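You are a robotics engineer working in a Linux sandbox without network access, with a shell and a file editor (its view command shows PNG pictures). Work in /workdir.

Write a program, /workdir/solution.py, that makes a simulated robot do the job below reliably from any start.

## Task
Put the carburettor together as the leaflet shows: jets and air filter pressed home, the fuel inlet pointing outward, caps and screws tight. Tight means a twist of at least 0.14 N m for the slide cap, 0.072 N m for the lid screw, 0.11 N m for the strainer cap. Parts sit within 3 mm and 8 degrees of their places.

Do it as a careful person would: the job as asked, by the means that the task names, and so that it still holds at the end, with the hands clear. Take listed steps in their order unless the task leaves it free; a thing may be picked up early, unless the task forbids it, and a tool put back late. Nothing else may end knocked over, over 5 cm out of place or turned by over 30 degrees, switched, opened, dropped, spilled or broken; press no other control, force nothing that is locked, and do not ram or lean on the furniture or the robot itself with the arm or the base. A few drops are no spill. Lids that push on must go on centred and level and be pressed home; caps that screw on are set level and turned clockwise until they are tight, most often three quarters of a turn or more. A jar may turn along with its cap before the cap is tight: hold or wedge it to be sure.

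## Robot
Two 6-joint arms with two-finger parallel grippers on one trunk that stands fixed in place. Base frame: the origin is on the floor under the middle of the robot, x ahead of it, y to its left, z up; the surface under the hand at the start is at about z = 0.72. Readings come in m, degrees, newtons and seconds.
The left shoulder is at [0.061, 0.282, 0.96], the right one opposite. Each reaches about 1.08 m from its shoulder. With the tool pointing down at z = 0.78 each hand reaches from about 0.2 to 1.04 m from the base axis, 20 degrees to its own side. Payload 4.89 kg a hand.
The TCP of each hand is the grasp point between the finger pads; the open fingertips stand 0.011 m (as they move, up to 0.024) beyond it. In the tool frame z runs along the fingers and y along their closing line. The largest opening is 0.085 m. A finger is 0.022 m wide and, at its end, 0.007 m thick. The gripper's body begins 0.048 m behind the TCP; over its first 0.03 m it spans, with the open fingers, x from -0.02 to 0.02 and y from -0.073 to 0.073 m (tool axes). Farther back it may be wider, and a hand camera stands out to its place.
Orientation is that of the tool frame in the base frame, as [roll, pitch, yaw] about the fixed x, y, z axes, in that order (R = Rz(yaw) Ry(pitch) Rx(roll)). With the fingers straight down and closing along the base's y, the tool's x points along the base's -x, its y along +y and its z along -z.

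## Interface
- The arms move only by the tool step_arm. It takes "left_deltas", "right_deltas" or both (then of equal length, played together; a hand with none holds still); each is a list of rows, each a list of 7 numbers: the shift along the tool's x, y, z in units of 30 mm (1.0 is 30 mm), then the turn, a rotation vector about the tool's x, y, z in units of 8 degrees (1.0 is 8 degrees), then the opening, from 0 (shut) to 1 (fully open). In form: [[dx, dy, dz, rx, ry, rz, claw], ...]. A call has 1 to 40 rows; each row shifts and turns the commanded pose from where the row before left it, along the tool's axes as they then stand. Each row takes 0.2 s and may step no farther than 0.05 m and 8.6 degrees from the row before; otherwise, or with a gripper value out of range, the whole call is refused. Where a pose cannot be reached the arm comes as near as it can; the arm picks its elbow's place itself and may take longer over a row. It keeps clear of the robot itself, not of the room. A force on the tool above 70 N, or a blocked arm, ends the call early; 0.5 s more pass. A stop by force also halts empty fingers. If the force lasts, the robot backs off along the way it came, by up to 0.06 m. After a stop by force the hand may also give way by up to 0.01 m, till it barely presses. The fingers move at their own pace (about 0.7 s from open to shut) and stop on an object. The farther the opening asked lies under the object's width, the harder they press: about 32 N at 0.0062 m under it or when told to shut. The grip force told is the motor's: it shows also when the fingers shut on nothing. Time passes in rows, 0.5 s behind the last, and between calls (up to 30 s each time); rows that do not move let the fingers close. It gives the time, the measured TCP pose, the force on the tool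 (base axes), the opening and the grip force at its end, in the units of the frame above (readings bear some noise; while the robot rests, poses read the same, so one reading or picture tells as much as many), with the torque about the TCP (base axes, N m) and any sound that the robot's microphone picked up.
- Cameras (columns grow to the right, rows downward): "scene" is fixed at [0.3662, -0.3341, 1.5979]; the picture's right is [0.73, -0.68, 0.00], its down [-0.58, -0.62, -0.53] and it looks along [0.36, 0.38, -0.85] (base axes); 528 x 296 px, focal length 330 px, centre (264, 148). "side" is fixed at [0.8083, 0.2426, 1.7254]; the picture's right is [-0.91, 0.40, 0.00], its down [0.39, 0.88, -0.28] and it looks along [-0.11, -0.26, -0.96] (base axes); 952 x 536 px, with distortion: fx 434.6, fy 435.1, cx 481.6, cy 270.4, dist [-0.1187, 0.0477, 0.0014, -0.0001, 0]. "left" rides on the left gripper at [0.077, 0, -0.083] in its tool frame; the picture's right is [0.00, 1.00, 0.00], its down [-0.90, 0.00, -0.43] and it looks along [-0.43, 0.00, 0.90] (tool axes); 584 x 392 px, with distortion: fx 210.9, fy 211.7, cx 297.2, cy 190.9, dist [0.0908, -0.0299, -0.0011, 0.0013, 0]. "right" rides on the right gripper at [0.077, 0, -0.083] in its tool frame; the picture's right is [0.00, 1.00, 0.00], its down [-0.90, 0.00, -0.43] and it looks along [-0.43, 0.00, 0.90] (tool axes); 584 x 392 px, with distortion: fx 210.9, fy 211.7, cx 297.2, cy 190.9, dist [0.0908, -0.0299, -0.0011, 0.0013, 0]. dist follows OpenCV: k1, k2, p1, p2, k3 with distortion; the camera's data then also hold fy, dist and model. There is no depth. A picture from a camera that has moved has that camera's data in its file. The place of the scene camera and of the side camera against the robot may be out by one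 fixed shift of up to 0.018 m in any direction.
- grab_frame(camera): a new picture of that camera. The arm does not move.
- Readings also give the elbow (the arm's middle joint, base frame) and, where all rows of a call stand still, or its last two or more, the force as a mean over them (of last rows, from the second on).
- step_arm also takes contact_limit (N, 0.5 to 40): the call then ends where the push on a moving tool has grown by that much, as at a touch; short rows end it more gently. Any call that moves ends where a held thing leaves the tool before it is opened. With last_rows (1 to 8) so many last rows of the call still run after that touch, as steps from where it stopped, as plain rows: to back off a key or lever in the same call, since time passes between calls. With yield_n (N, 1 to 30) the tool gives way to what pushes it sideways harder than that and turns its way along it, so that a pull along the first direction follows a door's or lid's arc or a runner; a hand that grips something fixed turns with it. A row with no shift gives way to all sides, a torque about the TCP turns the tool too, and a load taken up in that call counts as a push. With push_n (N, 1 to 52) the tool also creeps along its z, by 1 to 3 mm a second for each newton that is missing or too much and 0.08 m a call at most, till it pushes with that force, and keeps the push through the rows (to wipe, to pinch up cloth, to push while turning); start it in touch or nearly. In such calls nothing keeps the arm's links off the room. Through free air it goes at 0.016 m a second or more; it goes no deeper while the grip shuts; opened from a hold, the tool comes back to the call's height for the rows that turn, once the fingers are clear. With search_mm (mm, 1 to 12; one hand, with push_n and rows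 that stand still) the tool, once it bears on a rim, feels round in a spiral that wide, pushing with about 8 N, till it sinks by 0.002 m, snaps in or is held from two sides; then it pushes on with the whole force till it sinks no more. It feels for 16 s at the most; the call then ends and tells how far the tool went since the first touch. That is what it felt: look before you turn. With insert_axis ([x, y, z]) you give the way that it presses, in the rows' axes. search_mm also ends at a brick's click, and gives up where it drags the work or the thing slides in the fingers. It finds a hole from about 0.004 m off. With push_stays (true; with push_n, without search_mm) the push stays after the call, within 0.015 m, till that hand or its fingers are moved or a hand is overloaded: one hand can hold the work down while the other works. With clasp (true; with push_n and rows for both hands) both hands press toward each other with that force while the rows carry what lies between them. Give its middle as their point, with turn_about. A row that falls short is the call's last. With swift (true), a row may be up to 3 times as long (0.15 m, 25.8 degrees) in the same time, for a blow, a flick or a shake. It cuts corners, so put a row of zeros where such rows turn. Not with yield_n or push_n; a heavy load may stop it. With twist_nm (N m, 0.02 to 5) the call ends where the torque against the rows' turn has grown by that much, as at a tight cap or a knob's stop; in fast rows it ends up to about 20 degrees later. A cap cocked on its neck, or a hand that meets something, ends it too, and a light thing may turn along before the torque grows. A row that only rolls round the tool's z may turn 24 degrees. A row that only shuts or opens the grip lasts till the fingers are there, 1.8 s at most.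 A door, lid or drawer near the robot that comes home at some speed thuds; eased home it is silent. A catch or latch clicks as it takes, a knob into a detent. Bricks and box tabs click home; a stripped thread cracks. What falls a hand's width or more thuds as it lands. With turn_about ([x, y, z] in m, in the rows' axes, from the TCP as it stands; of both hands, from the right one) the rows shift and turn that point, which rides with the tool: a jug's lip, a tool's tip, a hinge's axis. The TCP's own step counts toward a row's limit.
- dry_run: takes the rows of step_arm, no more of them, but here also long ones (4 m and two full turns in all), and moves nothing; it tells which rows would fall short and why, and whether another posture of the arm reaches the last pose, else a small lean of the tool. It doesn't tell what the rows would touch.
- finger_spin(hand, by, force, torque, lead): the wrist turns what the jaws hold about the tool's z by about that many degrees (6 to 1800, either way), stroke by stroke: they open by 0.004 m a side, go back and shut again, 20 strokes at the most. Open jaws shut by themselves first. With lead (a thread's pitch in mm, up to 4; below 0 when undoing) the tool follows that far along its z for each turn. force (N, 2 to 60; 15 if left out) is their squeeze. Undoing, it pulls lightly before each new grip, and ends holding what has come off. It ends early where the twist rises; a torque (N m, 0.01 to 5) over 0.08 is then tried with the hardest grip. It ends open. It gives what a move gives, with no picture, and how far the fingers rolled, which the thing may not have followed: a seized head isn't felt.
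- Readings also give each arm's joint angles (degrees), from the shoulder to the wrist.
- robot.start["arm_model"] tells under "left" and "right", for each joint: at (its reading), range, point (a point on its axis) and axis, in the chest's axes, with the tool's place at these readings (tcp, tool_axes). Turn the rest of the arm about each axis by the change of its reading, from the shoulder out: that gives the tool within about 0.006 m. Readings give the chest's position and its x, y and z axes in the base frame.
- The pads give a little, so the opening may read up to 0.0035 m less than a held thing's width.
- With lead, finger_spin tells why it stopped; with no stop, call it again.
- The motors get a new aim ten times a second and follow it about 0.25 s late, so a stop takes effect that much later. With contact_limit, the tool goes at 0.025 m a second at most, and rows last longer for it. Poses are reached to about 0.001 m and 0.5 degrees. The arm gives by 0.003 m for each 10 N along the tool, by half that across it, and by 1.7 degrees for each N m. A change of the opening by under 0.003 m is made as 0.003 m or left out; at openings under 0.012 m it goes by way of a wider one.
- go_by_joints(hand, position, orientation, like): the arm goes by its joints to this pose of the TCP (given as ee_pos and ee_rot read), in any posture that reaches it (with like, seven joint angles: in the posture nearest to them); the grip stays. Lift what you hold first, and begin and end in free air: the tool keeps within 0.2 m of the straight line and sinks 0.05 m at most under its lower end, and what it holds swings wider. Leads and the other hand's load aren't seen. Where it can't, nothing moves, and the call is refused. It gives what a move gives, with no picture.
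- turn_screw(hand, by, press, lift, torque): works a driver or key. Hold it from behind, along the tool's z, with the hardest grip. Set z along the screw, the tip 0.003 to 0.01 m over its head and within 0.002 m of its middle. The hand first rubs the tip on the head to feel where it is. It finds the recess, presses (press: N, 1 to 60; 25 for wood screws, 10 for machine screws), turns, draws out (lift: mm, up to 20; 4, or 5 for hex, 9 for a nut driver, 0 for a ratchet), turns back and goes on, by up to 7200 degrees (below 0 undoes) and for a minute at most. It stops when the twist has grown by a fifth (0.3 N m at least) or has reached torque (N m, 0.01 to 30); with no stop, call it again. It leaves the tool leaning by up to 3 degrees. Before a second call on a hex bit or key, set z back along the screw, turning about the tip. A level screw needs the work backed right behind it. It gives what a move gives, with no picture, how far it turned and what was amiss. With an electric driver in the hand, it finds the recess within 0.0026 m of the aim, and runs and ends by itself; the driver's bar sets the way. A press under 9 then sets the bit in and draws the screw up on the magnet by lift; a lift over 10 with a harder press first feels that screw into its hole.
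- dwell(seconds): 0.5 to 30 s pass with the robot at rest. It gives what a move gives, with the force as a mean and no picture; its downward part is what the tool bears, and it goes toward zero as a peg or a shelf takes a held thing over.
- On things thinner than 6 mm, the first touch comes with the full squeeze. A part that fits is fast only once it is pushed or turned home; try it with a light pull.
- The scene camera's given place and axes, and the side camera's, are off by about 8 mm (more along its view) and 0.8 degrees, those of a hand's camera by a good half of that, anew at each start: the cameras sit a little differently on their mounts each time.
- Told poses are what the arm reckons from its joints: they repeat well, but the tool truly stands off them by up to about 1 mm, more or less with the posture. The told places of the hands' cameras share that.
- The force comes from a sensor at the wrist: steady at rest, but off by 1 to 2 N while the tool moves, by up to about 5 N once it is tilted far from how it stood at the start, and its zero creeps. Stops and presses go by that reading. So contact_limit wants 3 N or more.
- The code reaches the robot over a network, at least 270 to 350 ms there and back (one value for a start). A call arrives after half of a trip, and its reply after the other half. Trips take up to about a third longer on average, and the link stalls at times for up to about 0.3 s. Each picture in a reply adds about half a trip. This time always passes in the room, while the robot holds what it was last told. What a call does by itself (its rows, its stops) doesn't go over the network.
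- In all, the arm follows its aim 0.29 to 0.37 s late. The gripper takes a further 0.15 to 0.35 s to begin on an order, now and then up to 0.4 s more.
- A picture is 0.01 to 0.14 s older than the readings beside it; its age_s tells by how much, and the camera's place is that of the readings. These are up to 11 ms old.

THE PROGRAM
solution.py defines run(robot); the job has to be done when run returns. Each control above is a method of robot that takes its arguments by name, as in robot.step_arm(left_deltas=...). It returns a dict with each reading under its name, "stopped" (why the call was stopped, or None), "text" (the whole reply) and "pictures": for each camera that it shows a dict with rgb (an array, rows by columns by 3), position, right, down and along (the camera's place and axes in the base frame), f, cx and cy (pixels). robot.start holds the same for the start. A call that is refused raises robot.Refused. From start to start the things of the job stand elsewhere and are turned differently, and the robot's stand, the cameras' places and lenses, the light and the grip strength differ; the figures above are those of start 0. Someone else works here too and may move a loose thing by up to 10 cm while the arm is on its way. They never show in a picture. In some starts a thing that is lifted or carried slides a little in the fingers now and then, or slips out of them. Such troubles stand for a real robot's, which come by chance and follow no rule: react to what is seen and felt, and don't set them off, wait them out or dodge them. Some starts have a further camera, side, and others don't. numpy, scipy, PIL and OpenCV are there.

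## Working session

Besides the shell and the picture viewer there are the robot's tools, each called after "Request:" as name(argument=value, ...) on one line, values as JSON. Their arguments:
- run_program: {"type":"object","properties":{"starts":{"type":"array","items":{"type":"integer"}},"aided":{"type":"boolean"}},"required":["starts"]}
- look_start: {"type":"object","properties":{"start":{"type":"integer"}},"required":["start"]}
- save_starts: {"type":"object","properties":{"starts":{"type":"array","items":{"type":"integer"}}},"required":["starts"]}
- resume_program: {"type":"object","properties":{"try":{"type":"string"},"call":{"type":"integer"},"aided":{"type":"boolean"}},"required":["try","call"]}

Start 0 reads:
clock: 0.0
left_ee_pos: [0.6862, 0.2905, 1.0019]
left_ee_rot: [180.0, -0.1, -180.0]
left_wrist_force: [0.0, 0.0, 0.0]
left_moment: [0.0, 0.0, 0.0]
left_gripper_width: 0.0853
left_grasp_force: 0.1
left_joint angles: [-0.4, 20.7, 0.0, 86.1, 106.7, 90.0, -0.4]
left_elbow: [0.21, 0.414, 1.358]
right_ee_pos: [0.684, -0.3321, 1.0264]
right_ee_rot: [180.0, 0.0, 180.0]
right_wrist_force: [0.0, 0.0, 0.0]
right_moment: [0.0, 0.0, 0.0]
right_gripper_width: 0.0853
right_grasp_force: 0.0
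right_joint angles: [-4.2, 18.6, 0.0, 85.3, 103.9, 90.0, -4.2]
right_elbow: [0.195, -0.423, 1.3629]
chest position: [-0.0001, -0.0001, 0.96]
chest axes: [[1.0, -0.0002, 0.0], [0.0002, 1.0, 0.0], [0.0, 0.0, 1.0]]
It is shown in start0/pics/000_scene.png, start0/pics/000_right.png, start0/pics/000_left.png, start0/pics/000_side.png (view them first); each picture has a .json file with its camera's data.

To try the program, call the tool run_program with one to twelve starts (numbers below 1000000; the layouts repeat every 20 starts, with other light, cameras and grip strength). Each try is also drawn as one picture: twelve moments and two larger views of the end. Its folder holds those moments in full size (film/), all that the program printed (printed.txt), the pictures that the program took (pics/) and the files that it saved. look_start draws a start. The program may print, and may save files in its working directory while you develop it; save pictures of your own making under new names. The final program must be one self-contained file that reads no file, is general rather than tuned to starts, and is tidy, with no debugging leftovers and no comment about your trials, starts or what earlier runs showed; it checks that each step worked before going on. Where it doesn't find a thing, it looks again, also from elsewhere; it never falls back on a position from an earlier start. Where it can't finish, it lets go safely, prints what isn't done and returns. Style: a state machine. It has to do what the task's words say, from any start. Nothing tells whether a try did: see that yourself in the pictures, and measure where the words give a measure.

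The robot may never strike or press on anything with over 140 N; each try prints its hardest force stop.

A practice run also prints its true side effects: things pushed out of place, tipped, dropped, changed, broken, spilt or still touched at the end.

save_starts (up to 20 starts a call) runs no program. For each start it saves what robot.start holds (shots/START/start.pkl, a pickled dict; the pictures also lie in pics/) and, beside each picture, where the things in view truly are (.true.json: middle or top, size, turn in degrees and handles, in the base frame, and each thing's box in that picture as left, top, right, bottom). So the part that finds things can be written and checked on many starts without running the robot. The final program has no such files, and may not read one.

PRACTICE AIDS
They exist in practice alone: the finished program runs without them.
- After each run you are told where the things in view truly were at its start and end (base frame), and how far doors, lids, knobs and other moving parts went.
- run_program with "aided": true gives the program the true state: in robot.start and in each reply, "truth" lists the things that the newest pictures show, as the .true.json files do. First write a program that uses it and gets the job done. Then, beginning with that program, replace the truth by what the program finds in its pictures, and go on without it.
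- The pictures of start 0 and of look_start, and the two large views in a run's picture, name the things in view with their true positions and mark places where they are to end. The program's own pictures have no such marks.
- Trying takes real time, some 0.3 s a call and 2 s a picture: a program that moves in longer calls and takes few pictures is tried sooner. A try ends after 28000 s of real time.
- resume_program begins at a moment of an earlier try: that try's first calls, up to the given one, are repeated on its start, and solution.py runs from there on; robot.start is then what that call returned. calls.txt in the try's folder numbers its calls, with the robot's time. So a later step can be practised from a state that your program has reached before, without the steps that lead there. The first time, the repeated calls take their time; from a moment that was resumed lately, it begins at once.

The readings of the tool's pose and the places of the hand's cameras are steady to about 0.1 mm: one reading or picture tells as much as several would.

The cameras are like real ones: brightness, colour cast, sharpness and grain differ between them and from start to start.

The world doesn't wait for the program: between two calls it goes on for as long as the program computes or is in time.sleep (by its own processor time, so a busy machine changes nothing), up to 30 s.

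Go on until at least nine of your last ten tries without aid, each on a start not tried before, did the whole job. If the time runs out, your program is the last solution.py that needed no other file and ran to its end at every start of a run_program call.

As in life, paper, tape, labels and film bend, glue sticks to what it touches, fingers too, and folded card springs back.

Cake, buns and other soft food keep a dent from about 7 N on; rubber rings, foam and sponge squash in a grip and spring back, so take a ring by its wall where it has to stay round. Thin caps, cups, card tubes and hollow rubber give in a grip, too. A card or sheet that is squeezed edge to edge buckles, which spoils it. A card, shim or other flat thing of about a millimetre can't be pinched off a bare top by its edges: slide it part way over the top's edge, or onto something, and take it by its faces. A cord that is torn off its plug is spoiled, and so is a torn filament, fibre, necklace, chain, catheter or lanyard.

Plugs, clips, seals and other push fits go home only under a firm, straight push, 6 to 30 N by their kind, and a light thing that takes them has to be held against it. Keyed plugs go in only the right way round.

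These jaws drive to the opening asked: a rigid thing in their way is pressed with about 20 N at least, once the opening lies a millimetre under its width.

```bash
cd /workdir; ls -laR . | head -50; cat start0/pics/*.json; nproc; free -g; python3 -c "import cv2, scipy, numpy; print(cv2.__version__, scipy.__version__, numpy.__version__)"; pip list 2>/dev/null
```

```text
.:
total 16
drwxr-xr-x  4 agent agent 4096 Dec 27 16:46 .
drwxr-xr-x 22 root  root  4096 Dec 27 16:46 ..
drwxr-xr-x  2 agent agent 4096 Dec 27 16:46 pics
drwxr-xr-x  3 agent agent 4096 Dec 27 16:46 start0

./pics:
total 8
drwxr-xr-x 2 agent agent 4096 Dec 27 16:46 .
drwxr-xr-x 4 agent agent 4096 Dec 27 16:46 ..

./start0:
total 12
drwxr-xr-x 3 agent agent 4096 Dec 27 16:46 .
drwxr-xr-x 4 agent agent 4096 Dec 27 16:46 ..
drwxr-xr-x 2 agent agent 4096 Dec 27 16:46 pics

./start0/pics:
total 1652
drwxr-xr-x 2 agent agent   4096 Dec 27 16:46 .
drwxr-xr-x 3 agent agent   4096 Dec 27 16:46 ..
-rw-r--r-- 1 agent agent    275 Jan  1  1970 000_left.json
-rw-r--r-- 1 agent agent 295105 Jan  1  1970 000_left.png
-rw-r--r-- 1 agent agent    271 Jan  1  1970 000_right.json
-rw-r--r-- 1 agent agent 327172 Jan  1  1970 000_right.png
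-rw-r--r-- 1 agent agent    196 Jan  1  1970 000_scene.json
-rw-r--r-- 1 agent agent 245357 Jan  1  1970 000_scene.png
-rw-r--r-- 1 agent agent    276 Jan  1  1970 000_side.json
-rw-r--r-- 1 agent agent 793965 Jan  1  1970 000_side.png
{"position": [0.6104, 0.2898, 1.0847], "right": [-0.0001, 1.0, 0.0014], "down": [0.9035, -0.0006, 0.4286], "along": [0.4286, 0.0012, -0.9035], "f": 210.9, "cx": 297.2, "cy": 190.9, "fy": 211.7, "dist": [0.0908, -0.0299, -0.0011, 0.0013, 0], "model": "radial", "age_s": 0.029}{"position": [0.607, -0.3322, 1.1093], "right": [-0.0005, 1.0, 0.0], "down": [0.9027, 0.0004, 0.4302], "along": [0.4302, 0.0002, -0.9027], "f": 210.9, "cx": 297.2, "cy": 190.9, "fy": 211.7, "dist": [0.0908, -0.0299, -0.0011, 0.0013, 0], "model": "radial", "age_s": 0.053}{"position": [0.3662, -0.3341, 1.5979], "right": [0.7291, -0.6844, 0.0], "down": [-0.582, -0.6201, -0.5261], "along": [0.36, 0.3836, -0.8504], "f": 329.9, "cx": 264.0, "cy": 148.0, "age_s": 0.048}{"position": [0.8083, 0.2426, 1.7254], "right": [-0.9148, 0.4038, 0.0], "down": [0.3876, 0.8781, -0.2805], "along": [-0.1133, -0.2566, -0.9599], "f": 434.6, "cx": 481.6, "cy": 270.4, "fy": 435.1, "dist": [-0.1187, 0.0477, 0.0014, -0.0001, 0], "model": "radial", "age_s": 0.04}2
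               total        used        free      shared  buff/cache   available
Mem:               3           0           3           0           0           3
Swap:              0           0           0
4.12.0 1.16.1 2.3.5
```

View /workdir/start0/pics/000_scene.png

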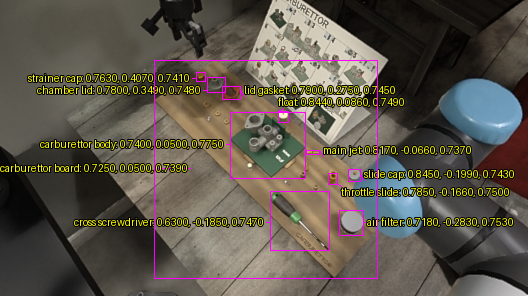

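View /workdir/start0/pics/000_right.png

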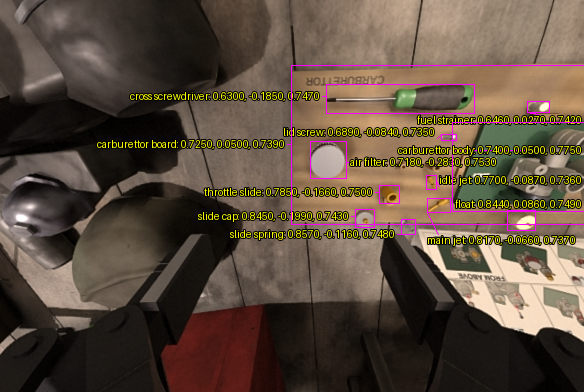

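View /workdir/start0/pics/000_left.png

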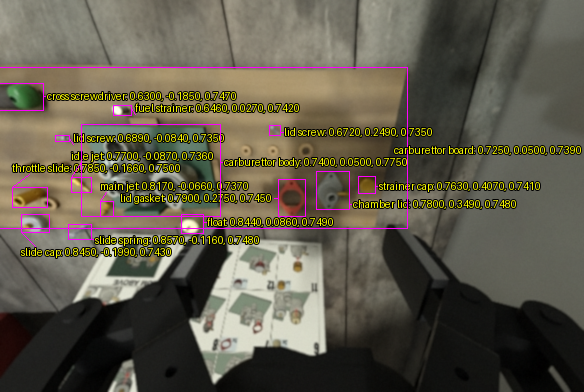

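View /workdir/start0/pics/000_side.png

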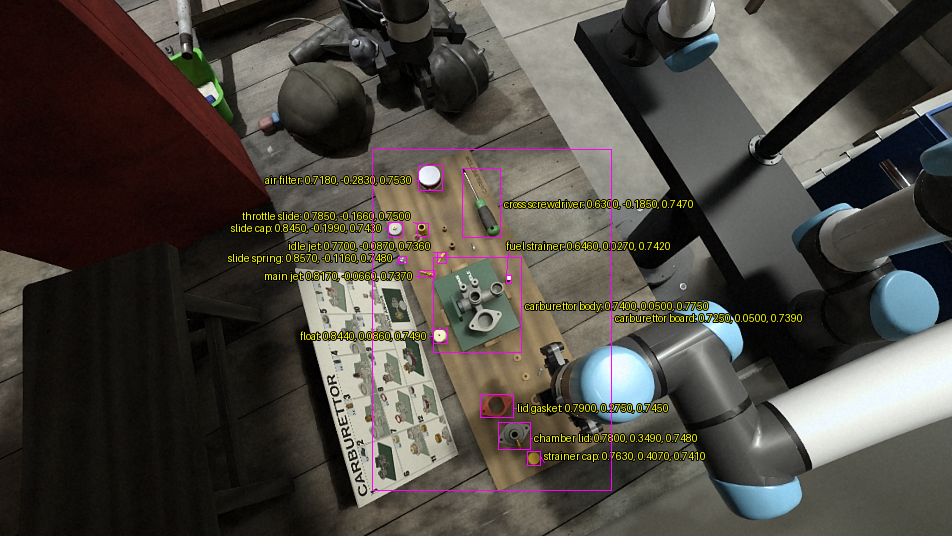

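Request:
save_starts(starts=[0,1,2,3,4,5,6,7,8,9,10,11,12,13,14,15,16,17,18,19])

```text
shots/0: start.pkl, pics/000_scene.true.json, pics/000_right.true.json, pics/000_left.true.json, pics/000_side.true.json
shots/1: start.pkl, pics/000_scene.true.json, pics/000_right.true.json, pics/000_left.true.json, pics/000_side.true.json
shots/2: start.pkl, pics/000_scene.true.json, pics/000_right.true.json, pics/000_left.true.json, pics/000_side.true.json
shots/3: start.pkl, pics/000_scene.true.json, pics/000_right.true.json, pics/000_left.true.json, pics/000_side.true.json
shots/4: start.pkl, pics/000_scene.true.json, pics/000_right.true.json, pics/000_left.true.json, pics/000_side.true.json
shots/5: start.pkl, pics/000_scene.true.json, pics/000_right.true.json, pics/000_left.true.json, pics/000_side.true.json
shots/6: start.pkl, pics/000_scene.true.json, pics/000_right.true.json, pics/000_left.true.json, pics/000_side.true.json
shots/7: start.pkl, pics/000_scene.true.json, pics/000_right.true.json, pics/000_left.true.json, pics/000_side.true.json
shots/8: start.pkl, pics/000_scene.true.json, pics/000_right.true.json, pics/000_left.true.json, pics/000_side.true.json
shots/9: start.pkl, pics/000_scene.true.json, pics/000_right.true.json, pics/000_left.true.json, pics/000_side.true.json
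shots/10: start.pkl, pics/000_scene.true.json, pics/000_right.true.json, pics/000_left.true.json, pics/000_side.true.json
shots/11: start.pkl, pics/000_scene.true.json, pics/000_right.true.json, pics/000_left.true.json, pics/000_side.true.json
shots/12: start.pkl, pics/000_scene.true.json, pics/000_right.true.json, pics/000_left.true.json, pics/000_side.true.json
shots/13: start.pkl, pics/000_scene.true.json, pics/000_right.true.json, pics/000_left.true.json, pics/000_side.true.json
shots/14: start.pkl, pics/000_scene.true.json, pics/000_right.true.json, pics/000_left.true.json, pics/000_side.true.json
shots/15: start.pkl, pics/000_scene.true.json, pics/000_right.true.json, pics/000_left.true.json, pics/000_side.true.json
shots/16: start.pkl, pics/000_scene.true.json, pics/000_right.true.json, pics/000_left.true.json, pics/000_side.true.json
shots/17: start.pkl, pics/000_scene.true.json, pics/000_right.true.json, pics/000_left.true.json, pics/000_side.true.json
shots/18: start.pkl, pics/000_scene.true.json, pics/000_right.true.json, pics/000_left.true.json, pics/000_side.true.json
shots/19: start.pkl, pics/000_scene.true.json, pics/000_right.true.json, pics/000_left.true.json, pics/000_side.true.json
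```

```bash
cd /workdir; ls -R shots/0 shots/1; for f in shots/0/pics/*.true.json; do echo $f; cat $f; echo; done; python3 -c "
import pickle
d=pickle.load(open('shots/0/start.pkl','rb'))
for k,v in d.items():
    if k!='pictures': print(k,':',v)
for k,v in d['pictures'].items():
    print(k,{a:(b if a!='rgb' else b.shape) for a,b in v.items()})
"
```

```text
shots/0:
pics
start.pkl

shots/0/pics:
000_left.json
000_left.png
000_left.true.json
000_right.json
000_right.png
000_right.true.json
000_scene.json
000_scene.png
000_scene.true.json
000_side.json
000_side.png
000_side.true.json

shots/1:
pics
start.pkl

shots/1/pics:
000_left.json
000_left.png
000_left.true.json
000_right.json
000_right.png
000_right.true.json
000_scene.json
000_scene.png
000_scene.true.json
000_side.json
000_side.png
000_side.true.json
shots/0/pics/000_left.true.json
{"time_s": 0.0, "things": [{"name": "throttle slide", "centre": [0.785, -0.166, 0.75], "size": [0.019, 0.019, 0.036], "yaw": -142.0, "tilt": 0, "foot_top_z": [0.732, 0.768], "box": [12, 187, 47, 207]}, {"name": "slide spring", "centre": [0.857, -0.116, 0.748], "size": [0.011, 0.011, 0.032], "yaw": -158.0, "tilt": 0, "foot_top_z": [0.732, 0.764], "box": [68, 224, 91, 239]}, {"name": "float", "centre": [0.844, 0.086, 0.749], "size": [0.03, 0.03, 0.034], "yaw": -90.0, "tilt": 0, "foot_top_z": [0.732, 0.766], "box": [181, 214, 203, 233]}, {"name": "lid gasket", "centre": [0.79, 0.275, 0.745], "size": [0.048, 0.073, 0.002], "yaw": -90.0, "tilt": 0, "foot_top_z": [0.744, 0.745], "box": [278, 179, 305, 216]}, {"name": "chamber lid", "centre": [0.78, 0.349, 0.748], "size": [0.056, 0.073, 0.032], "yaw": -90.0, "tilt": 0, "foot_top_z": [0.732, 0.764], "box": [316, 171, 349, 209]}, {"name": "fuel strainer", "centre": [0.646, 0.027, 0.742], "size":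 [0.012, 0.012, 0.02], "yaw": -49.0, "tilt": 0, "foot_top_z": [0.732, 0.752], "box": [113, 105, 131, 115]}, {"name": "slide cap", "centre": [0.845, -0.199, 0.743], "size": [0.034, 0.034, 0.022], "yaw": 178.0, "tilt": 0, "foot_top_z": [0.732, 0.754], "box": [21, 214, 49, 232]}, {"name": "main jet", "centre": [0.817, -0.066, 0.737], "size": [0.011, 0.011, 0.037], "yaw": 27.0, "tilt": 84, "foot_top_z": [0.728, 0.745], "box": [100, 201, 113, 216]}, {"name": "idle jet", "centre": [0.77, -0.087, 0.736], "size": [0.008, 0.008, 0.029], "yaw": -54.0, "tilt": 90, "foot_top_z": [0.731, 0.741], "box": [71, 177, 91, 192]}, {"name": "air filter", "centre": [0.718, -0.283, 0.753], "size": [0.056, 0.056, 0.043], "yaw": 73.0, "tilt": 0, "foot_top_z": [0.732, 0.775]}, {"name": "lid screw", "centre": [0.689, -0.084, 0.735], "size": [0.009, 0.009, 0.018], "yaw": -34.0, "tilt": 80, "foot_top_z": [0.728, 0.743], "box": [55, 135, 69, 141]}, {"name": "lid screw", "centre": [0.672, 0.249, 0.735], "size": [0.009, 0.009, 0.018], "yaw": 99.0, "tilt": 80, "foot_top_z": [0.728, 0.743], "box": [269, 125, 280, 135]}, {"name": "strainer cap", "centre": [0.763, 0.407, 0.741], "size": [0.026, 0.026, 0.019], "yaw": -177.0, "tilt": 0, "foot_top_z": [0.732, 0.751], "box": [358, 176, 375, 193]}, {"name": "cross screwdriver", "centre": [0.63, -0.185, 0.747], "size": [0.204, 0.034, 0.031], "yaw": -90.0, "tilt": 0, "foot_top_z": [0.732, 0.763], "handles": [[0.63, -0.129, 0.747]], "box": [-20, 83, 43, 110]}, {"name": "carburettor body", "centre": [0.74, 0.05, 0.775], "size": [0.18, 0.144, 0.086], "yaw": -90.0, "tilt": 0, "foot_top_z": [0.732, 0.818], "box": [81, 124, 220, 216]}, {"name": "carburettor board", "centre": [0.725, 0.05, 0.739], "size": [0.78, 0.27, 0.038], "yaw": -90.0, "tilt": 0, "foot_top_z": [0.72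, 0.758], "box": [-20, 67, 407, 228]}]}
shots/0/pics/000_right.true.json
{"time_s": 0.0, "things": [{"name": "throttle slide", "centre": [0.785, -0.166, 0.75], "size": [0.019, 0.019, 0.036], "yaw": -142.0, "tilt": 0, "foot_top_z": [0.732, 0.768], "box": [379, 185, 399, 203]}, {"name": "slide spring", "centre": [0.857, -0.116, 0.748], "size": [0.011, 0.011, 0.032], "yaw": -158.0, "tilt": 0, "foot_top_z": [0.732, 0.764], "box": [401, 219, 415, 234]}, {"name": "float", "centre": [0.844, 0.086, 0.749], "size": [0.03, 0.03, 0.034], "yaw": -90.0, "tilt": 0, "foot_top_z": [0.732, 0.766], "box": [507, 210, 535, 230]}, {"name": "lid gasket", "centre": [0.79, 0.275, 0.745], "size": [0.048, 0.073, 0.002], "yaw": -90.0, "tilt": 0, "foot_top_z": [0.744, 0.745]}, {"name": "chamber lid", "centre": [0.78, 0.349, 0.748], "size": [0.056, 0.073, 0.032], "yaw": -90.0, "tilt": 0, "foot_top_z": [0.732, 0.764]}, {"name": "fuel strainer", "centre": [0.646, 0.027, 0.742], "size": [0.012, 0.012, 0.02], "yaw": -49.0, "tilt": 0, "foot_top_z": [0.732, 0.752], "box": [527, 101, 549, 112]}, {"name": "slide cap", "centre": [0.845, -0.199, 0.743], "size": [0.034, 0.034, 0.022], "yaw": 178.0, "tilt": 0, "foot_top_z": [0.732, 0.754], "box": [355, 209, 374, 227]}, {"name": "main jet", "centre": [0.817, -0.066, 0.737], "size": [0.011, 0.011, 0.037], "yaw": 27.0, "tilt": 84, "foot_top_z": [0.728, 0.745], "box": [427, 198, 450, 212]}, {"name": "idle jet", "centre": [0.77, -0.087, 0.736], "size": [0.008, 0.008, 0.029], "yaw": -54.0, "tilt": 90, "foot_top_z": [0.731, 0.741], "box": [426, 175, 436, 189]}, {"name": "air filter", "centre": [0.718, -0.283, 0.753], "size": [0.056, 0.056, 0.043], "yaw": 73.0, "tilt": 0, "foot_top_z": [0.732, 0.775], "box": [310, 141, 346, 178]}, {"name": "lid screw", "centre": [0.689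, -0.084, 0.735], "size": [0.009, 0.009, 0.018], "yaw": -34.0, "tilt": 80, "foot_top_z": [0.728, 0.743], "box": [441, 134, 456, 140]}, {"name": "lid screw", "centre": [0.672, 0.249, 0.735], "size": [0.009, 0.009, 0.018], "yaw": 99.0, "tilt": 80, "foot_top_z": [0.728, 0.743]}, {"name": "strainer cap", "centre": [0.763, 0.407, 0.741], "size": [0.026, 0.026, 0.019], "yaw": -177.0, "tilt": 0, "foot_top_z": [0.732, 0.751]}, {"name": "cross screwdriver", "centre": [0.63, -0.185, 0.747], "size": [0.204, 0.034, 0.031], "yaw": -90.0, "tilt": 0, "foot_top_z": [0.732, 0.763], "handles": [[0.63, -0.129, 0.747]], "box": [326, 84, 474, 113]}, {"name": "carburettor body", "centre": [0.74, 0.05, 0.775], "size": [0.18, 0.144, 0.086], "yaw": -90.0, "tilt": 0, "foot_top_z": [0.732, 0.818], "box": [452, 122, 618, 211]}, {"name": "carburettor board", "centre": [0.725, 0.05, 0.739], "size": [0.78, 0.27, 0.038], "yaw": -90.0, "tilt": 0, "foot_top_z": [0.72, 0.758], "box": [291, 65, 618, 224]}]}
shots/0/pics/000_scene.true.json
{"time_s": 0.0, "things": [{"name": "throttle slide", "centre": [0.785, -0.166, 0.75], "size": [0.019, 0.019, 0.036], "yaw": -142.0, "tilt": 0, "foot_top_z": [0.732, 0.768], "box": [328, 173, 337, 184]}, {"name": "slide spring", "centre": [0.857, -0.116, 0.748], "size": [0.011, 0.011, 0.032], "yaw": -158.0, "tilt": 0, "foot_top_z": [0.732, 0.764]}, {"name": "float", "centre": [0.844, 0.086, 0.749], "size": [0.03, 0.03, 0.034], "yaw": -90.0, "tilt": 0, "foot_top_z": [0.732, 0.766], "box": [278, 111, 288, 122]}, {"name": "lid gasket", "centre": [0.79, 0.275, 0.745], "size": [0.048, 0.073, 0.002], "yaw": -90.0, "tilt": 0, "foot_top_z": [0.744, 0.745], "box": [222, 86, 240, 99]}, {"name": "chamber lid", "centre": [0.78, 0.349, 0.748], "size": [0.056, 0.073, 0.032], "yaw": -90.0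, "tilt": 0, "foot_top_z": [0.732, 0.764], "box": [207, 77, 225, 92]}, {"name": "fuel strainer", "centre": [0.646, 0.027, 0.742], "size": [0.012, 0.012, 0.02], "yaw": -49.0, "tilt": 0, "foot_top_z": [0.732, 0.752]}, {"name": "slide cap", "centre": [0.845, -0.199, 0.743], "size": [0.034, 0.034, 0.022], "yaw": 178.0, "tilt": 0, "foot_top_z": [0.732, 0.754], "box": [348, 169, 360, 181]}, {"name": "main jet", "centre": [0.817, -0.066, 0.737], "size": [0.011, 0.011, 0.037], "yaw": 27.0, "tilt": 84, "foot_top_z": [0.728, 0.745], "box": [306, 150, 319, 154]}, {"name": "idle jet", "centre": [0.77, -0.087, 0.736], "size": [0.008, 0.008, 0.029], "yaw": -54.0, "tilt": 90, "foot_top_z": [0.731, 0.741]}, {"name": "air filter", "centre": [0.718, -0.283, 0.753], "size": [0.056, 0.056, 0.043], "yaw": 73.0, "tilt": 0, "foot_top_z": [0.732, 0.775], "box": [339, 210, 363, 235]}, {"name": "lid screw", "centre": [0.689, -0.084, 0.735], "size": [0.009, 0.009, 0.018], "yaw": -34.0, "tilt": 80, "foot_top_z": [0.728, 0.743]}, {"name": "lid screw", "centre": [0.672, 0.249, 0.735], "size": [0.009, 0.009, 0.018], "yaw": 99.0, "tilt": 80, "foot_top_z": [0.728, 0.743]}, {"name": "strainer cap", "centre": [0.763, 0.407, 0.741], "size": [0.026, 0.026, 0.019], "yaw": -177.0, "tilt": 0, "foot_top_z": [0.732, 0.751], "box": [196, 72, 205, 81]}, {"name": "cross screwdriver", "centre": [0.63, -0.185, 0.747], "size": [0.204, 0.034, 0.031], "yaw": -90.0, "tilt": 0, "foot_top_z": [0.732, 0.763], "handles": [[0.63, -0.129, 0.747]], "box": [270, 191, 329, 250]}, {"name": "carburettor body", "centre": [0.74, 0.05, 0.775], "size": [0.18, 0.144, 0.086], "yaw": -90.0, "tilt": 0, "foot_top_z": [0.732, 0.818], "box": [230, 112, 305, 178]}, {"name": "carburettor board", "centre": [0.725, 0.05, 0.739], "size": [0.78, 0.27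, 0.038], "yaw": -90.0, "tilt": 0, "foot_top_z": [0.72, 0.758], "box": [154, 60, 377, 278]}]}
shots/0/pics/000_side.true.json
{"time_s": 0.0, "things": [{"name": "throttle slide", "centre": [0.785, -0.166, 0.75], "size": [0.019, 0.019, 0.036], "yaw": -142.0, "tilt": 0, "foot_top_z": [0.732, 0.768], "box": [417, 223, 428, 236]}, {"name": "slide spring", "centre": [0.857, -0.116, 0.748], "size": [0.011, 0.011, 0.032], "yaw": -158.0, "tilt": 0, "foot_top_z": [0.732, 0.764], "box": [399, 256, 406, 263]}, {"name": "float", "centre": [0.844, 0.086, 0.749], "size": [0.03, 0.03, 0.034], "yaw": -90.0, "tilt": 0, "foot_top_z": [0.732, 0.766], "box": [433, 329, 447, 343]}, {"name": "lid gasket", "centre": [0.79, 0.275, 0.745], "size": [0.048, 0.073, 0.002], "yaw": -90.0, "tilt": 0, "foot_top_z": [0.744, 0.745], "box": [480, 394, 513, 417]}, {"name": "chamber lid", "centre": [0.78, 0.349, 0.748], "size": [0.056, 0.073, 0.032], "yaw": -90.0, "tilt": 0, "foot_top_z": [0.732, 0.764], "box": [498, 422, 530, 449]}, {"name": "fuel strainer", "centre": [0.646, 0.027, 0.742], "size": [0.012, 0.012, 0.02], "yaw": -49.0, "tilt": 0, "foot_top_z": [0.732, 0.752], "box": [506, 275, 511, 283]}, {"name": "slide cap", "centre": [0.845, -0.199, 0.743], "size": [0.034, 0.034, 0.022], "yaw": 178.0, "tilt": 0, "foot_top_z": [0.732, 0.754], "box": [388, 222, 402, 236]}, {"name": "main jet", "centre": [0.817, -0.066, 0.737], "size": [0.011, 0.011, 0.037], "yaw": 27.0, "tilt": 84, "foot_top_z": [0.728, 0.745], "box": [419, 270, 434, 277]}, {"name": "idle jet", "centre": [0.77, -0.087, 0.736], "size": [0.008, 0.008, 0.029], "yaw": -54.0, "tilt": 90, "foot_top_z": [0.731, 0.741], "box": [437, 252, 446, 263]}, {"name": "air filter", "centre": [0.718, -0.283, 0.753], "size": [0.056, 0.056, 0.043], "yaw": 73.0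, "tilt": 0, "foot_top_z": [0.732, 0.775], "box": [418, 165, 442, 190]}, {"name": "lid screw", "centre": [0.689, -0.084, 0.735], "size": [0.009, 0.009, 0.018], "yaw": -34.0, "tilt": 80, "foot_top_z": [0.728, 0.743]}, {"name": "lid screw", "centre": [0.672, 0.249, 0.735], "size": [0.009, 0.009, 0.018], "yaw": 99.0, "tilt": 80, "foot_top_z": [0.728, 0.743]}, {"name": "strainer cap", "centre": [0.763, 0.407, 0.741], "size": [0.026, 0.026, 0.019], "yaw": -177.0, "tilt": 0, "foot_top_z": [0.732, 0.751], "box": [527, 451, 540, 465]}, {"name": "cross screwdriver", "centre": [0.63, -0.185, 0.747], "size": [0.204, 0.034, 0.031], "yaw": -90.0, "tilt": 0, "foot_top_z": [0.732, 0.763], "handles": [[0.63, -0.129, 0.747]], "box": [462, 168, 500, 237]}, {"name": "carburettor body", "centre": [0.74, 0.05, 0.775], "size": [0.18, 0.144, 0.086], "yaw": -90.0, "tilt": 0, "foot_top_z": [0.732, 0.818], "box": [433, 257, 521, 352]}, {"name": "carburettor board", "centre": [0.725, 0.05, 0.739], "size": [0.78, 0.27, 0.038], "yaw": -90.0, "tilt": 0, "foot_top_z": [0.72, 0.758], "box": [372, 149, 611, 490]}]}
stopped : None
text : clock: 0.0
left_ee_pos: [0.6862, 0.2905, 1.0019]
left_ee_rot: [180.0, -0.1, -180.0]
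left_wrist_force: [0.0, 0.0, 0.0]
left_moment: [0.0, 0.0, 0.0]
left_gripper_width: 0.0853
left_grasp_force: 0.1
left_joint angles: [-0.4, 20.7, 0.0, 86.1, 106.7, 90.0, -0.4]
left_elbow: [0.21, 0.414, 1.358]
right_ee_pos: [0.684, -0.3321, 1.0264]
right_ee_rot: [180.0, 0.0, 180.0]
right_wrist_force: [0.0, 0.0, 0.0]
right_moment: [0.0, 0.0, 0.0]
right_gripper_width: 0.0853
right_grasp_force: 0.0
right_joint angles: [-4.2, 18.6, 0.0, 85.3, 103.9, 90.0, -4.2]
right_elbow: [0.195, -0.423, 1.3629]
chest position: [-0.0001, -0.0001, 0.96]
chest axes: [[1.0, -0.0002, 0.0], [0.0002, 1.0, 0.0], [0.0, 0.0, 1.0]]
clock : 0.0
left_ee_pos : [0.6862, 0.2905, 1.0019]
left_ee_rot : [180.0, -0.1, -180.0]
left_wrist_force : [0.0, 0.0, 0.0]
left_moment : [0.0, 0.0, 0.0]
left_gripper_width : 0.0853
left_grasp_force : 0.1
left_joint angles : [-0.4, 20.7, 0.0, 86.1, 106.7, 90.0, -0.4]
left_elbow : [0.21, 0.414, 1.358]
right_ee_pos : [0.684, -0.3321, 1.0264]
right_ee_rot : [180.0, 0.0, 180.0]
right_wrist_force : [0.0, 0.0, 0.0]
right_moment : [0.0, 0.0, 0.0]
right_gripper_width : 0.0853
right_grasp_force : 0.0
right_joint angles : [-4.2, 18.6, 0.0, 85.3, 103.9, 90.0, -4.2]
right_elbow : [0.195, -0.423, 1.3629]
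chest position : [-0.0001, -0.0001, 0.96]
chest axes : [[1.0, -0.0002, 0.0], [0.0002, 1.0, 0.0], [0.0, 0.0, 1.0]]
arm_model : {'left': {'at': [-0.41, 20.72, 0.0, 86.09, 106.7, 90.02, -0.43], 'range': [[-170.0, 170.0], [-95.0, 112.0], [0.0, 0.0], [2.0, 164.0], [-66.0, 273.0], [-170.0, 170.0], [-175.0, 175.0]], 'point': [[0.06, 0.42, 0.0], [0.061, 0.282, 0.0], [0.061, 0.282, 0.0], [0.2104, 0.4141, 0.3975], [0.5857, 0.4168, 0.2842], [0.5866, 0.2898, 0.2842], [0.6864, 0.2905, 0.184]], 'axis': [[0.0, 0.0, -1.0], [-0.0072, 1.0, 0.0], [0.0, 0.0, 0.0], [-0.0072, 1.0, 0.0], [0.0072, -1.0, 0.0], [1.0, 0.0072, -0.0018], [0.0018, -0.0003, 1.0]], 'slides': [False, False, False, False, False, False, False], 'tcp': [0.6861, 0.2906, 0.042], 'tool_axes': [[-1.0, 0.0003, 0.0018], [0.0003, 1.0, 0.0003], [-0.0018, 0.0003, -1.0]]}, 'right': {'at': [-4.22, 18.58, 0.0, 85.34, 103.92, 90.05, -4.23], 'range': [[-170.0, 170.0], [-95.0, 112.0], [0.0, 0.0], [2.0, 164.0], [-66.0, 273.0], [-170.0, 170.0], [-175.0, 175.0]], 'point': [[0.06, -0.42, 0.0], [0.0702, -0.2824, 0.0], [0.0702, -0.2824, 0.0], [0.1955, -0.423, 0.4029], [0.575, -0.451, 0.3086], [0.5843, -0.3243, 0.3086], [0.6841, -0.3317, 0.2086]], 'axis': [[0.0, 0.0, 1.0], [0.0736, 0.9973, 0.0], [0.0, 0.0, 0.0], [0.0736, 0.9973, 0.0], [-0.0736, -0.9973, 0.0], [-0.9973, 0.0736, 0.0], [-0.0001, -0.0008, -1.0]], 'slides': [False, False, False, False, False, False, False], 'tcp': [0.6841, -0.3319, 0.0665], 'tool_axes': [[-1.0, -0.0002, 0.0001], [-0.0002, 1.0, -0.0008], [-0.0001, -0.0008, -1.0]]}}
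scene {'position': array([ 0.3662, -0.3341,  1.5979]), 'right': array([ 0.7291, -0.6844,  0.    ]), 'down': array([-0.582 , -0.6201, -0.5261]), 'along': array([ 0.36  ,  0.3836, -0.8504]), 'f': 329.9, 'cx': 264.0, 'cy': 148.0, 'age_s': 0.048, 'rgb': (296, 528, 3)}
right {'position': array([ 0.607 , -0.3322,  1.1093]), 'right': array([-5.e-04,  1.e+00,  0.e+00]), 'down': array([9.027e-01, 4.000e-04, 4.302e-01]), 'along': array([ 4.302e-01,  2.000e-04, -9.027e-01]), 'f': 210.9, 'cx': 297.2, 'cy': 190.9, 'fy': 211.7, 'dist': array([ 0.0908, -0.0299, -0.0011,  0.0013,  0.    ]), 'model': 'radial', 'age_s': 0.053, 'rgb': (392, 584, 3)}
left {'position': array([0.6104, 0.2898, 1.0847]), 'right': array([-1.0e-04,  1.0e+00,  1.4e-03]), 'down': array([ 9.035e-01, -6.000e-04,  4.286e-01]), 'along': array([ 0.4286,  0.0012, -0.9035]), 'f': 210.9, 'cx': 297.2, 'cy': 190.9, 'fy': 211.7, 'dist': array([ 0.0908, -0.0299, -0.0011,  0.0013,  0.    ]), 'model': 'radial', 'age_s': 0.029, 'rgb': (392, 584, 3)}
side {'position': array([0.8083, 0.2426, 1.7254]), 'right': array([-0.9148,  0.4038,  0.    ]), 'down': array([ 0.3876,  0.8781, -0.2805]), 'along': array([-0.1133, -0.2566, -0.9599]), 'f': 434.6, 'cx': 481.6, 'cy': 270.4, 'fy': 435.1, 'dist': array([-1.187e-01,  4.770e-02,  1.400e-03, -1.000e-04,  0.000e+00]), 'model': 'radial', 'age_s': 0.04, 'rgb': (536, 952, 3)}
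```

```bash
cd /workdir; mkdir -p tmp; cat > summ.py <<'E'
import pickle, json, glob, numpy as np
for s in range(20):
    d=pickle.load(open(f'shots/{s}/start.pkl','rb'))
    th={}
    for f in glob.glob(f'shots/{s}/pics/*.true.json'):
        for t in json.load(open(f))['things']:
            th[(t['name'],tuple(t['centre']))]=t
    print('---',s,d['left_ee_pos'],d['right_ee_pos'],d['chest position'],{k:(v['rgb'].shape[:2],round(v['f'])) for k,v in d['pictures'].items()})
    for k,t in sorted(th.items()):
        print('   ',t['name'],t['centre'],t['size'],t['yaw'],t['tilt'])
E
python3 summ.py | head -120
```

```text
--- 0 [0.6862, 0.2905, 1.0019] [0.684, -0.3321, 1.0264] [-0.0001, -0.0001, 0.96] {'scene': ((296, 528), 330), 'right': ((392, 584), 211), 'left': ((392, 584), 211), 'side': ((536, 952), 435)}
    air filter [0.718, -0.283, 0.753] [0.056, 0.056, 0.043] 73.0 0
    carburettor board [0.725, 0.05, 0.739] [0.78, 0.27, 0.038] -90.0 0
    carburettor body [0.74, 0.05, 0.775] [0.18, 0.144, 0.086] -90.0 0
    chamber lid [0.78, 0.349, 0.748] [0.056, 0.073, 0.032] -90.0 0
    cross screwdriver [0.63, -0.185, 0.747] [0.204, 0.034, 0.031] -90.0 0
    float [0.844, 0.086, 0.749] [0.03, 0.03, 0.034] -90.0 0
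    fuel strainer [0.646, 0.027, 0.742] [0.012, 0.012, 0.02] -49.0 0
    idle jet [0.77, -0.087, 0.736] [0.008, 0.008, 0.029] -54.0 90
    lid gasket [0.79, 0.275, 0.745] [0.048, 0.073, 0.002] -90.0 0
    lid screw [0.672, 0.249, 0.735] [0.009, 0.009, 0.018] 99.0 80
    lid screw [0.689, -0.084, 0.735] [0.009, 0.009, 0.018] -34.0 80
    main jet [0.817, -0.066, 0.737] [0.011, 0.011, 0.037] 27.0 84
    slide cap [0.845, -0.199, 0.743] [0.034, 0.034, 0.022] 178.0 0
    slide spring [0.857, -0.116, 0.748] [0.011, 0.011, 0.032] -158.0 0
    strainer cap [0.763, 0.407, 0.741] [0.026, 0.026, 0.019] -177.0 0
    throttle slide [0.785, -0.166, 0.75] [0.019, 0.019, 0.036] -142.0 0
--- 1 [0.655, 0.4041, 1.0637] [0.6477, -0.1638, 0.9992] [-0.0, -0.0, 0.9601] {'scene': ((296, 528), 386), 'right': ((392, 584), 211), 'left': ((392, 584), 211), 'side': ((536, 952), 644)}
    air filter [0.669, -0.151, 0.753] [0.056, 0.056, 0.043] -165.0 0
    carburettor board [0.675, 0.15, 0.739] [0.78, 0.27, 0.038] -90.0 0
    carburettor body [0.69, 0.15, 0.775] [0.18, 0.144, 0.086] -90.0 0
    chamber lid [0.724, 0.471, 0.748] [0.056, 0.073, 0.032] 165.0 0
    cross screwdriver [0.58, -0.085, 0.747] [0.204, 0.034, 0.031] -90.0 0
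    float [0.8, 0.139, 0.749] [0.03, 0.03, 0.034] 155.0 0
    fuel strainer [0.637, 0.419, 0.742] [0.012, 0.012, 0.02] 144.0 0
    idle jet [0.794, -0.02, 0.736] [0.008, 0.008, 0.029] 24.0 90
    lid gasket [0.74, 0.375, 0.745] [0.048, 0.073, 0.002] -90.0 0
    lid screw [0.593, 0.207, 0.735] [0.009, 0.009, 0.018] -144.0 80
    lid screw [0.703, 0.556, 0.723] [0.009, 0.009, 0.018] 128.0 80
    main jet [0.721, -0.064, 0.737] [0.011, 0.011, 0.037] -56.0 84
    slide cap [0.582, 0.056, 0.743] [0.034, 0.034, 0.022] 59.0 0
    slide spring [0.715, -0.035, 0.748] [0.011, 0.011, 0.032] -142.0 0
    strainer cap [0.655, 0.53, 0.741] [0.026, 0.026, 0.019] 98.0 0
    throttle slide [0.791, 0.086, 0.75] [0.019, 0.019, 0.036] -98.0 0
--- 2 [0.7001, 0.3243, 1.0001] [0.6187, -0.2133, 1.0827] [-0.0, -0.0001, 0.9599] {'scene': ((296, 528), 393), 'right': ((392, 584), 211), 'left': ((392, 584), 211), 'side': ((536, 952), 635)}
    air filter [0.753, -0.283, 0.753] [0.056, 0.056, 0.043] -117.0 0
    carburettor board [0.725, 0.05, 0.739] [0.78, 0.27, 0.038] -90.0 0
    carburettor body [0.74, 0.05, 0.775] [0.18, 0.144, 0.086] -90.0 0
    chamber lid [0.839, 0.383, 0.748] [0.056, 0.073, 0.032] 143.0 0
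    cross screwdriver [0.63, -0.185, 0.747] [0.204, 0.034, 0.031] -90.0 0
    float [0.743, 0.214, 0.749] [0.03, 0.03, 0.034] 136.0 0
    fuel strainer [0.691, 0.264, 0.742] [0.012, 0.012, 0.02] -84.0 0
    idle jet [0.861, -0.033, 0.736] [0.008, 0.008, 0.029] 84.0 90
    lid gasket [0.79, 0.275, 0.745] [0.048, 0.073, 0.002] -90.0 0
    lid screw [0.639, 0.17, 0.735] [0.009, 0.009, 0.018] 90.0 80
    lid screw [0.721, 0.33, 0.735] [0.009, 0.009, 0.018] 90.0 80
    main jet [0.849, -0.146, 0.737] [0.011, 0.011, 0.037] 14.0 84
    slide cap [0.697, -0.159, 0.743] [0.034, 0.034, 0.022] 20.0 0
    slide spring [0.834, 0.071, 0.748] [0.011, 0.011, 0.032] -147.0 0
    strainer cap [0.758, 0.482, 0.73] [0.026, 0.026, 0.019] -104.0 180
    throttle slide [0.777, -0.079, 0.75] [0.019, 0.019, 0.036] -36.0 0
--- 3 [0.503, 0.2471, 1.061] [0.5467, -0.1254, 1.0466] [0.0002, -0.0, 0.9601] {'scene': ((296, 528), 327), 'right': ((392, 584), 211), 'left': ((392, 584), 211), 'side': ((536, 952), 590)}
    air filter [0.669, -0.189, 0.753] [0.056, 0.056, 0.043] 142.0 0
    carburettor board [0.675, 0.15, 0.739] [0.78, 0.27, 0.038] -90.0 0
    carburettor body [0.69, 0.15, 0.775] [0.18, 0.144, 0.086] -90.0 0
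    chamber lid [0.738, 0.529, 0.748] [0.056, 0.073, 0.032] 179.0 0
    cross screwdriver [0.58, -0.085, 0.747] [0.204, 0.034, 0.031] -90.0 0
    float [0.795, 0.315, 0.749] [0.03, 0.03, 0.034] 116.0 0
    fuel strainer [0.787, 0.446, 0.742] [0.012, 0.012, 0.02] -94.0 0
    idle jet [0.833, 0.079, 0.724] [0.008, 0.008, 0.029] -157.0 90
    lid gasket [0.74, 0.375, 0.745] [0.048, 0.073, 0.002] -90.0 0
    lid screw [0.664, 0.468, 0.735] [0.009, 0.009, 0.018] 84.0 80
    lid screw [0.816, 0.456, 0.729] [0.009, 0.009, 0.018] -25.0 128
    main jet [0.793, 0.005, 0.737] [0.011, 0.011, 0.037] -55.0 84
    slide cap [0.743, -0.214, 0.743] [0.034, 0.034, 0.022] 73.0 0
    slide spring [0.789, 0.125, 0.748] [0.011, 0.011, 0.032] 8.0 0
    strainer cap [0.582, 0.37, 0.741] [0.026, 0.026, 0.019] -151.0 0
    throttle slide [0.772, -0.037, 0.75] [0.019, 0.019, 0.036] 35.0 0
--- 4 [0.6, 0.2758, 1.0069] [0.5784, -0.2012, 1.0658] [0.0001, 0.0, 0.9601] {'scene': ((296, 528), 336), 'right': ((392, 584), 211), 'left': ((392, 584), 211), 'side': ((536, 952), 650)}
    air filter [0.723, -0.281, 0.753] [0.056, 0.056, 0.043] -107.0 0
    carburettor board [0.675, 0.05, 0.739] [0.78, 0.27, 0.038] -90.0 0
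    carburettor body [0.69, 0.05, 0.775] [0.18, 0.144, 0.086] -90.0 0
    chamber lid [0.827, 0.368, 0.742] [0.056, 0.073, 0.032] 175.0 22
    cross screwdriver [0.58, -0.185, 0.747] [0.204, 0.034, 0.031] -90.0 0
    float [0.779, 0.204, 0.749] [0.03, 0.03, 0.034] -18.0 0
    fuel strainer [0.741, 0.357, 0.742] [0.012, 0.012, 0.02] -174.0 0
    idle jet [0.741, -0.083, 0.736] [0.008, 0.008, 0.029] 49.0 90
    lid gasket [0.74, 0.275, 0.745] [0.048, 0.073, 0.002] -90.0 0
    lid screw [0.584, 0.23, 0.735] [0.009, 0.009, 0.018] -149.0 80
    lid screw [0.625, 0.234, 0.735] [0.009, 0.009, 0.018] 59.0 80
    main jet [0.802, -0.061, 0.737] [0.011, 0.011, 0.037] 6.0 84
    slide cap [0.825, -0.204, 0.737] [0.034, 0.034, 0.022] 134.0 26
    slide spring [0.684, -0.113, 0.748] [0.011, 0.011, 0.032] -175.0 0
    strainer cap [0.647, 0.435, 0.741] [0.026, 0.026, 0.019] -58.0 0
    throttle slide [0.792, 0.137, 0.75] [0.019, 0.019, 0.036] 97.0 0
--- 5 [0.6064, 0.4256, 1.0258] [0.6879, -0.2029, 0.9953] [-0.0001, -0.0001, 0.9601] {'scene': ((296, 528), 340), 'right': ((392, 584), 211), 'left': ((392, 584), 211), 'side': ((536, 952), 650)}
    air filter [0.645, -0.192, 0.753] [0.056, 0.056, 0.043] 102.0 0
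    carburettor body [0.64, 0.15, 0.775] [0.18, 0.144, 0.086] -90.0 0
    chamber lid [0.68, 0.449, 0.748] [0.056, 0.073, 0.032] -90.0 0
    cross screwdriver [0.53, -0.085, 0.747] [0.204, 0.034, 0.031] -90.0 0
    float [0.616, 0.369, 0.749] [0.03, 0.03, 0.034] 168.0 0
    fuel strainer [0.759, 0.446, 0.742] [0.012, 0.012, 0.02] -126.0 0
    idle jet [0.735, 0.165, 0.736] [0.008, 0.008, 0.029] 11.0 90
    lid gasket [0.69, 0.375, 0.745] [0.048, 0.073, 0.002] -90.0 0
    lid screw [0.57, 0.265, 0.735] [0.009, 0.009, 0.018] 130.0 80
    lid screw [0.665, 0.52, 0.735] [0.009, 0.009, 0.018] 62.0 80
    main jet [0.732, 0.093, 0.737] [0.011, 0.011, 0.037] -34.0 84
    mudguard [0.803, -0.499, 0.789] [0.232, 0.242, 0.137] -90.0 0
    slide cap [0.738, -0.103, 0.743] [0.034, 0.034, 0.022] -169.0 0
    slide spring [0.74, 0.031, 0.748] [0.011, 0.011, 0.032] 147.0 0
    strainer cap [0.548, 0.371, 0.741] [0.026, 0.026, 0.019] 74.0 0
    throttle slide [0.673, -0.011, 0.75] [0.019, 0.019, 0.036] 161.0 0
--- 6 [0.5545, 0.2991, 0.9934] [0.5563, -0.2685, 1.039] [-0.0, -0.0001, 0.9597] {'scene': ((296, 528), 389), 'right': ((392, 584), 211), 'left': ((392, 584), 211), 'side': ((536, 952), 648)}
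    air filter [0.67, -0.314, 0.753] [0.056, 0.056, 0.043] -168.0 0
    carburettor board [0.625, 0.05, 0.739] [0.78, 0.27, 0.038] -90.0 0
    carburettor body [0.64, 0.05, 0.775] [0.18, 0.144, 0.086] -90.0 0
    chamber lid [0.557, 0.202, 0.748] [0.056, 0.073, 0.032] 3.0 0
    cross screwdriver [0.53, -0.185, 0.747] [0.204, 0.034, 0.031] -90.0 0
    float [0.681, 0.211, 0.749] [0.03, 0.03, 0.034] -54.0 0
    fuel strainer [0.535, 0.028, 0.742] [0.012, 0.012, 0.02] 9.0 0
    idle jet [0.746, -0.066, 0.736] [0.008, 0.008, 0.029] 26.0 90
    lid gasket [0.69, 0.275, 0.745] [0.048, 0.073, 0.002] -90.0 0
    lid screw [0.541, 0.31, 0.735] [0.009, 0.009, 0.018] 165.0 80
    lid screw [0.551, 0.116, 0.735] [0.009, 0.009, 0.018] 30.0 80
    main jet [0.66, -0.133, 0.737] [0.011, 0.011, 0.037] 76.0 84
    slide cap [0.59, -0.273, 0.743] [0.034, 0.034, 0.022] -109.0 0
    slide spring [0.738, -0.095, 0.748] [0.011, 0.011, 0.032] 84.0 0
    strainer cap [0.69, 0.374, 0.741] [0.026, 0.026, 0.019] 129.0 0
    throttle slide [0.744, -0.028, 0.75] [0.019, 0.019, 0.036] -61.0 0
--- 7 [0.6074, 0.2543, 0.9861] [0.5353, -0.1661, 1.0848] [-0.0, -0.0, 0.9599] {'scene': ((296, 528), 368), 'right': ((392, 584), 211), 'left': ((392, 584), 211), 'side': ((536, 952), 650)}Traceback (most recent call last):
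  File "/workdir/summ.py", line 10, in <module>
    print('   ',t['name'],t['centre'],t['size'],t['yaw'],t['tilt'])
    ~~~~~^^^^^^^^^^^^^^^^^^^^^^^^^^^^^^^^^^^^^^^^^^^^^^^^^^^^^^^^^^
BrokenPipeError: [Errno 32] Broken pipe
```

```bash
cd /workdir; python3 -c "
import cv2
for c in ['scene','side','left','right']:
    im=cv2.imread(f'shots/0/pics/000_{c}.png')
    s=1800/im.shape[1]
    cv2.imwrite(f'tmp/{c}.png',cv2.resize(im,None,fx=s,fy=s,interpolation=cv2.INTER_CUBIC))
"
```

```text
(no output)
```

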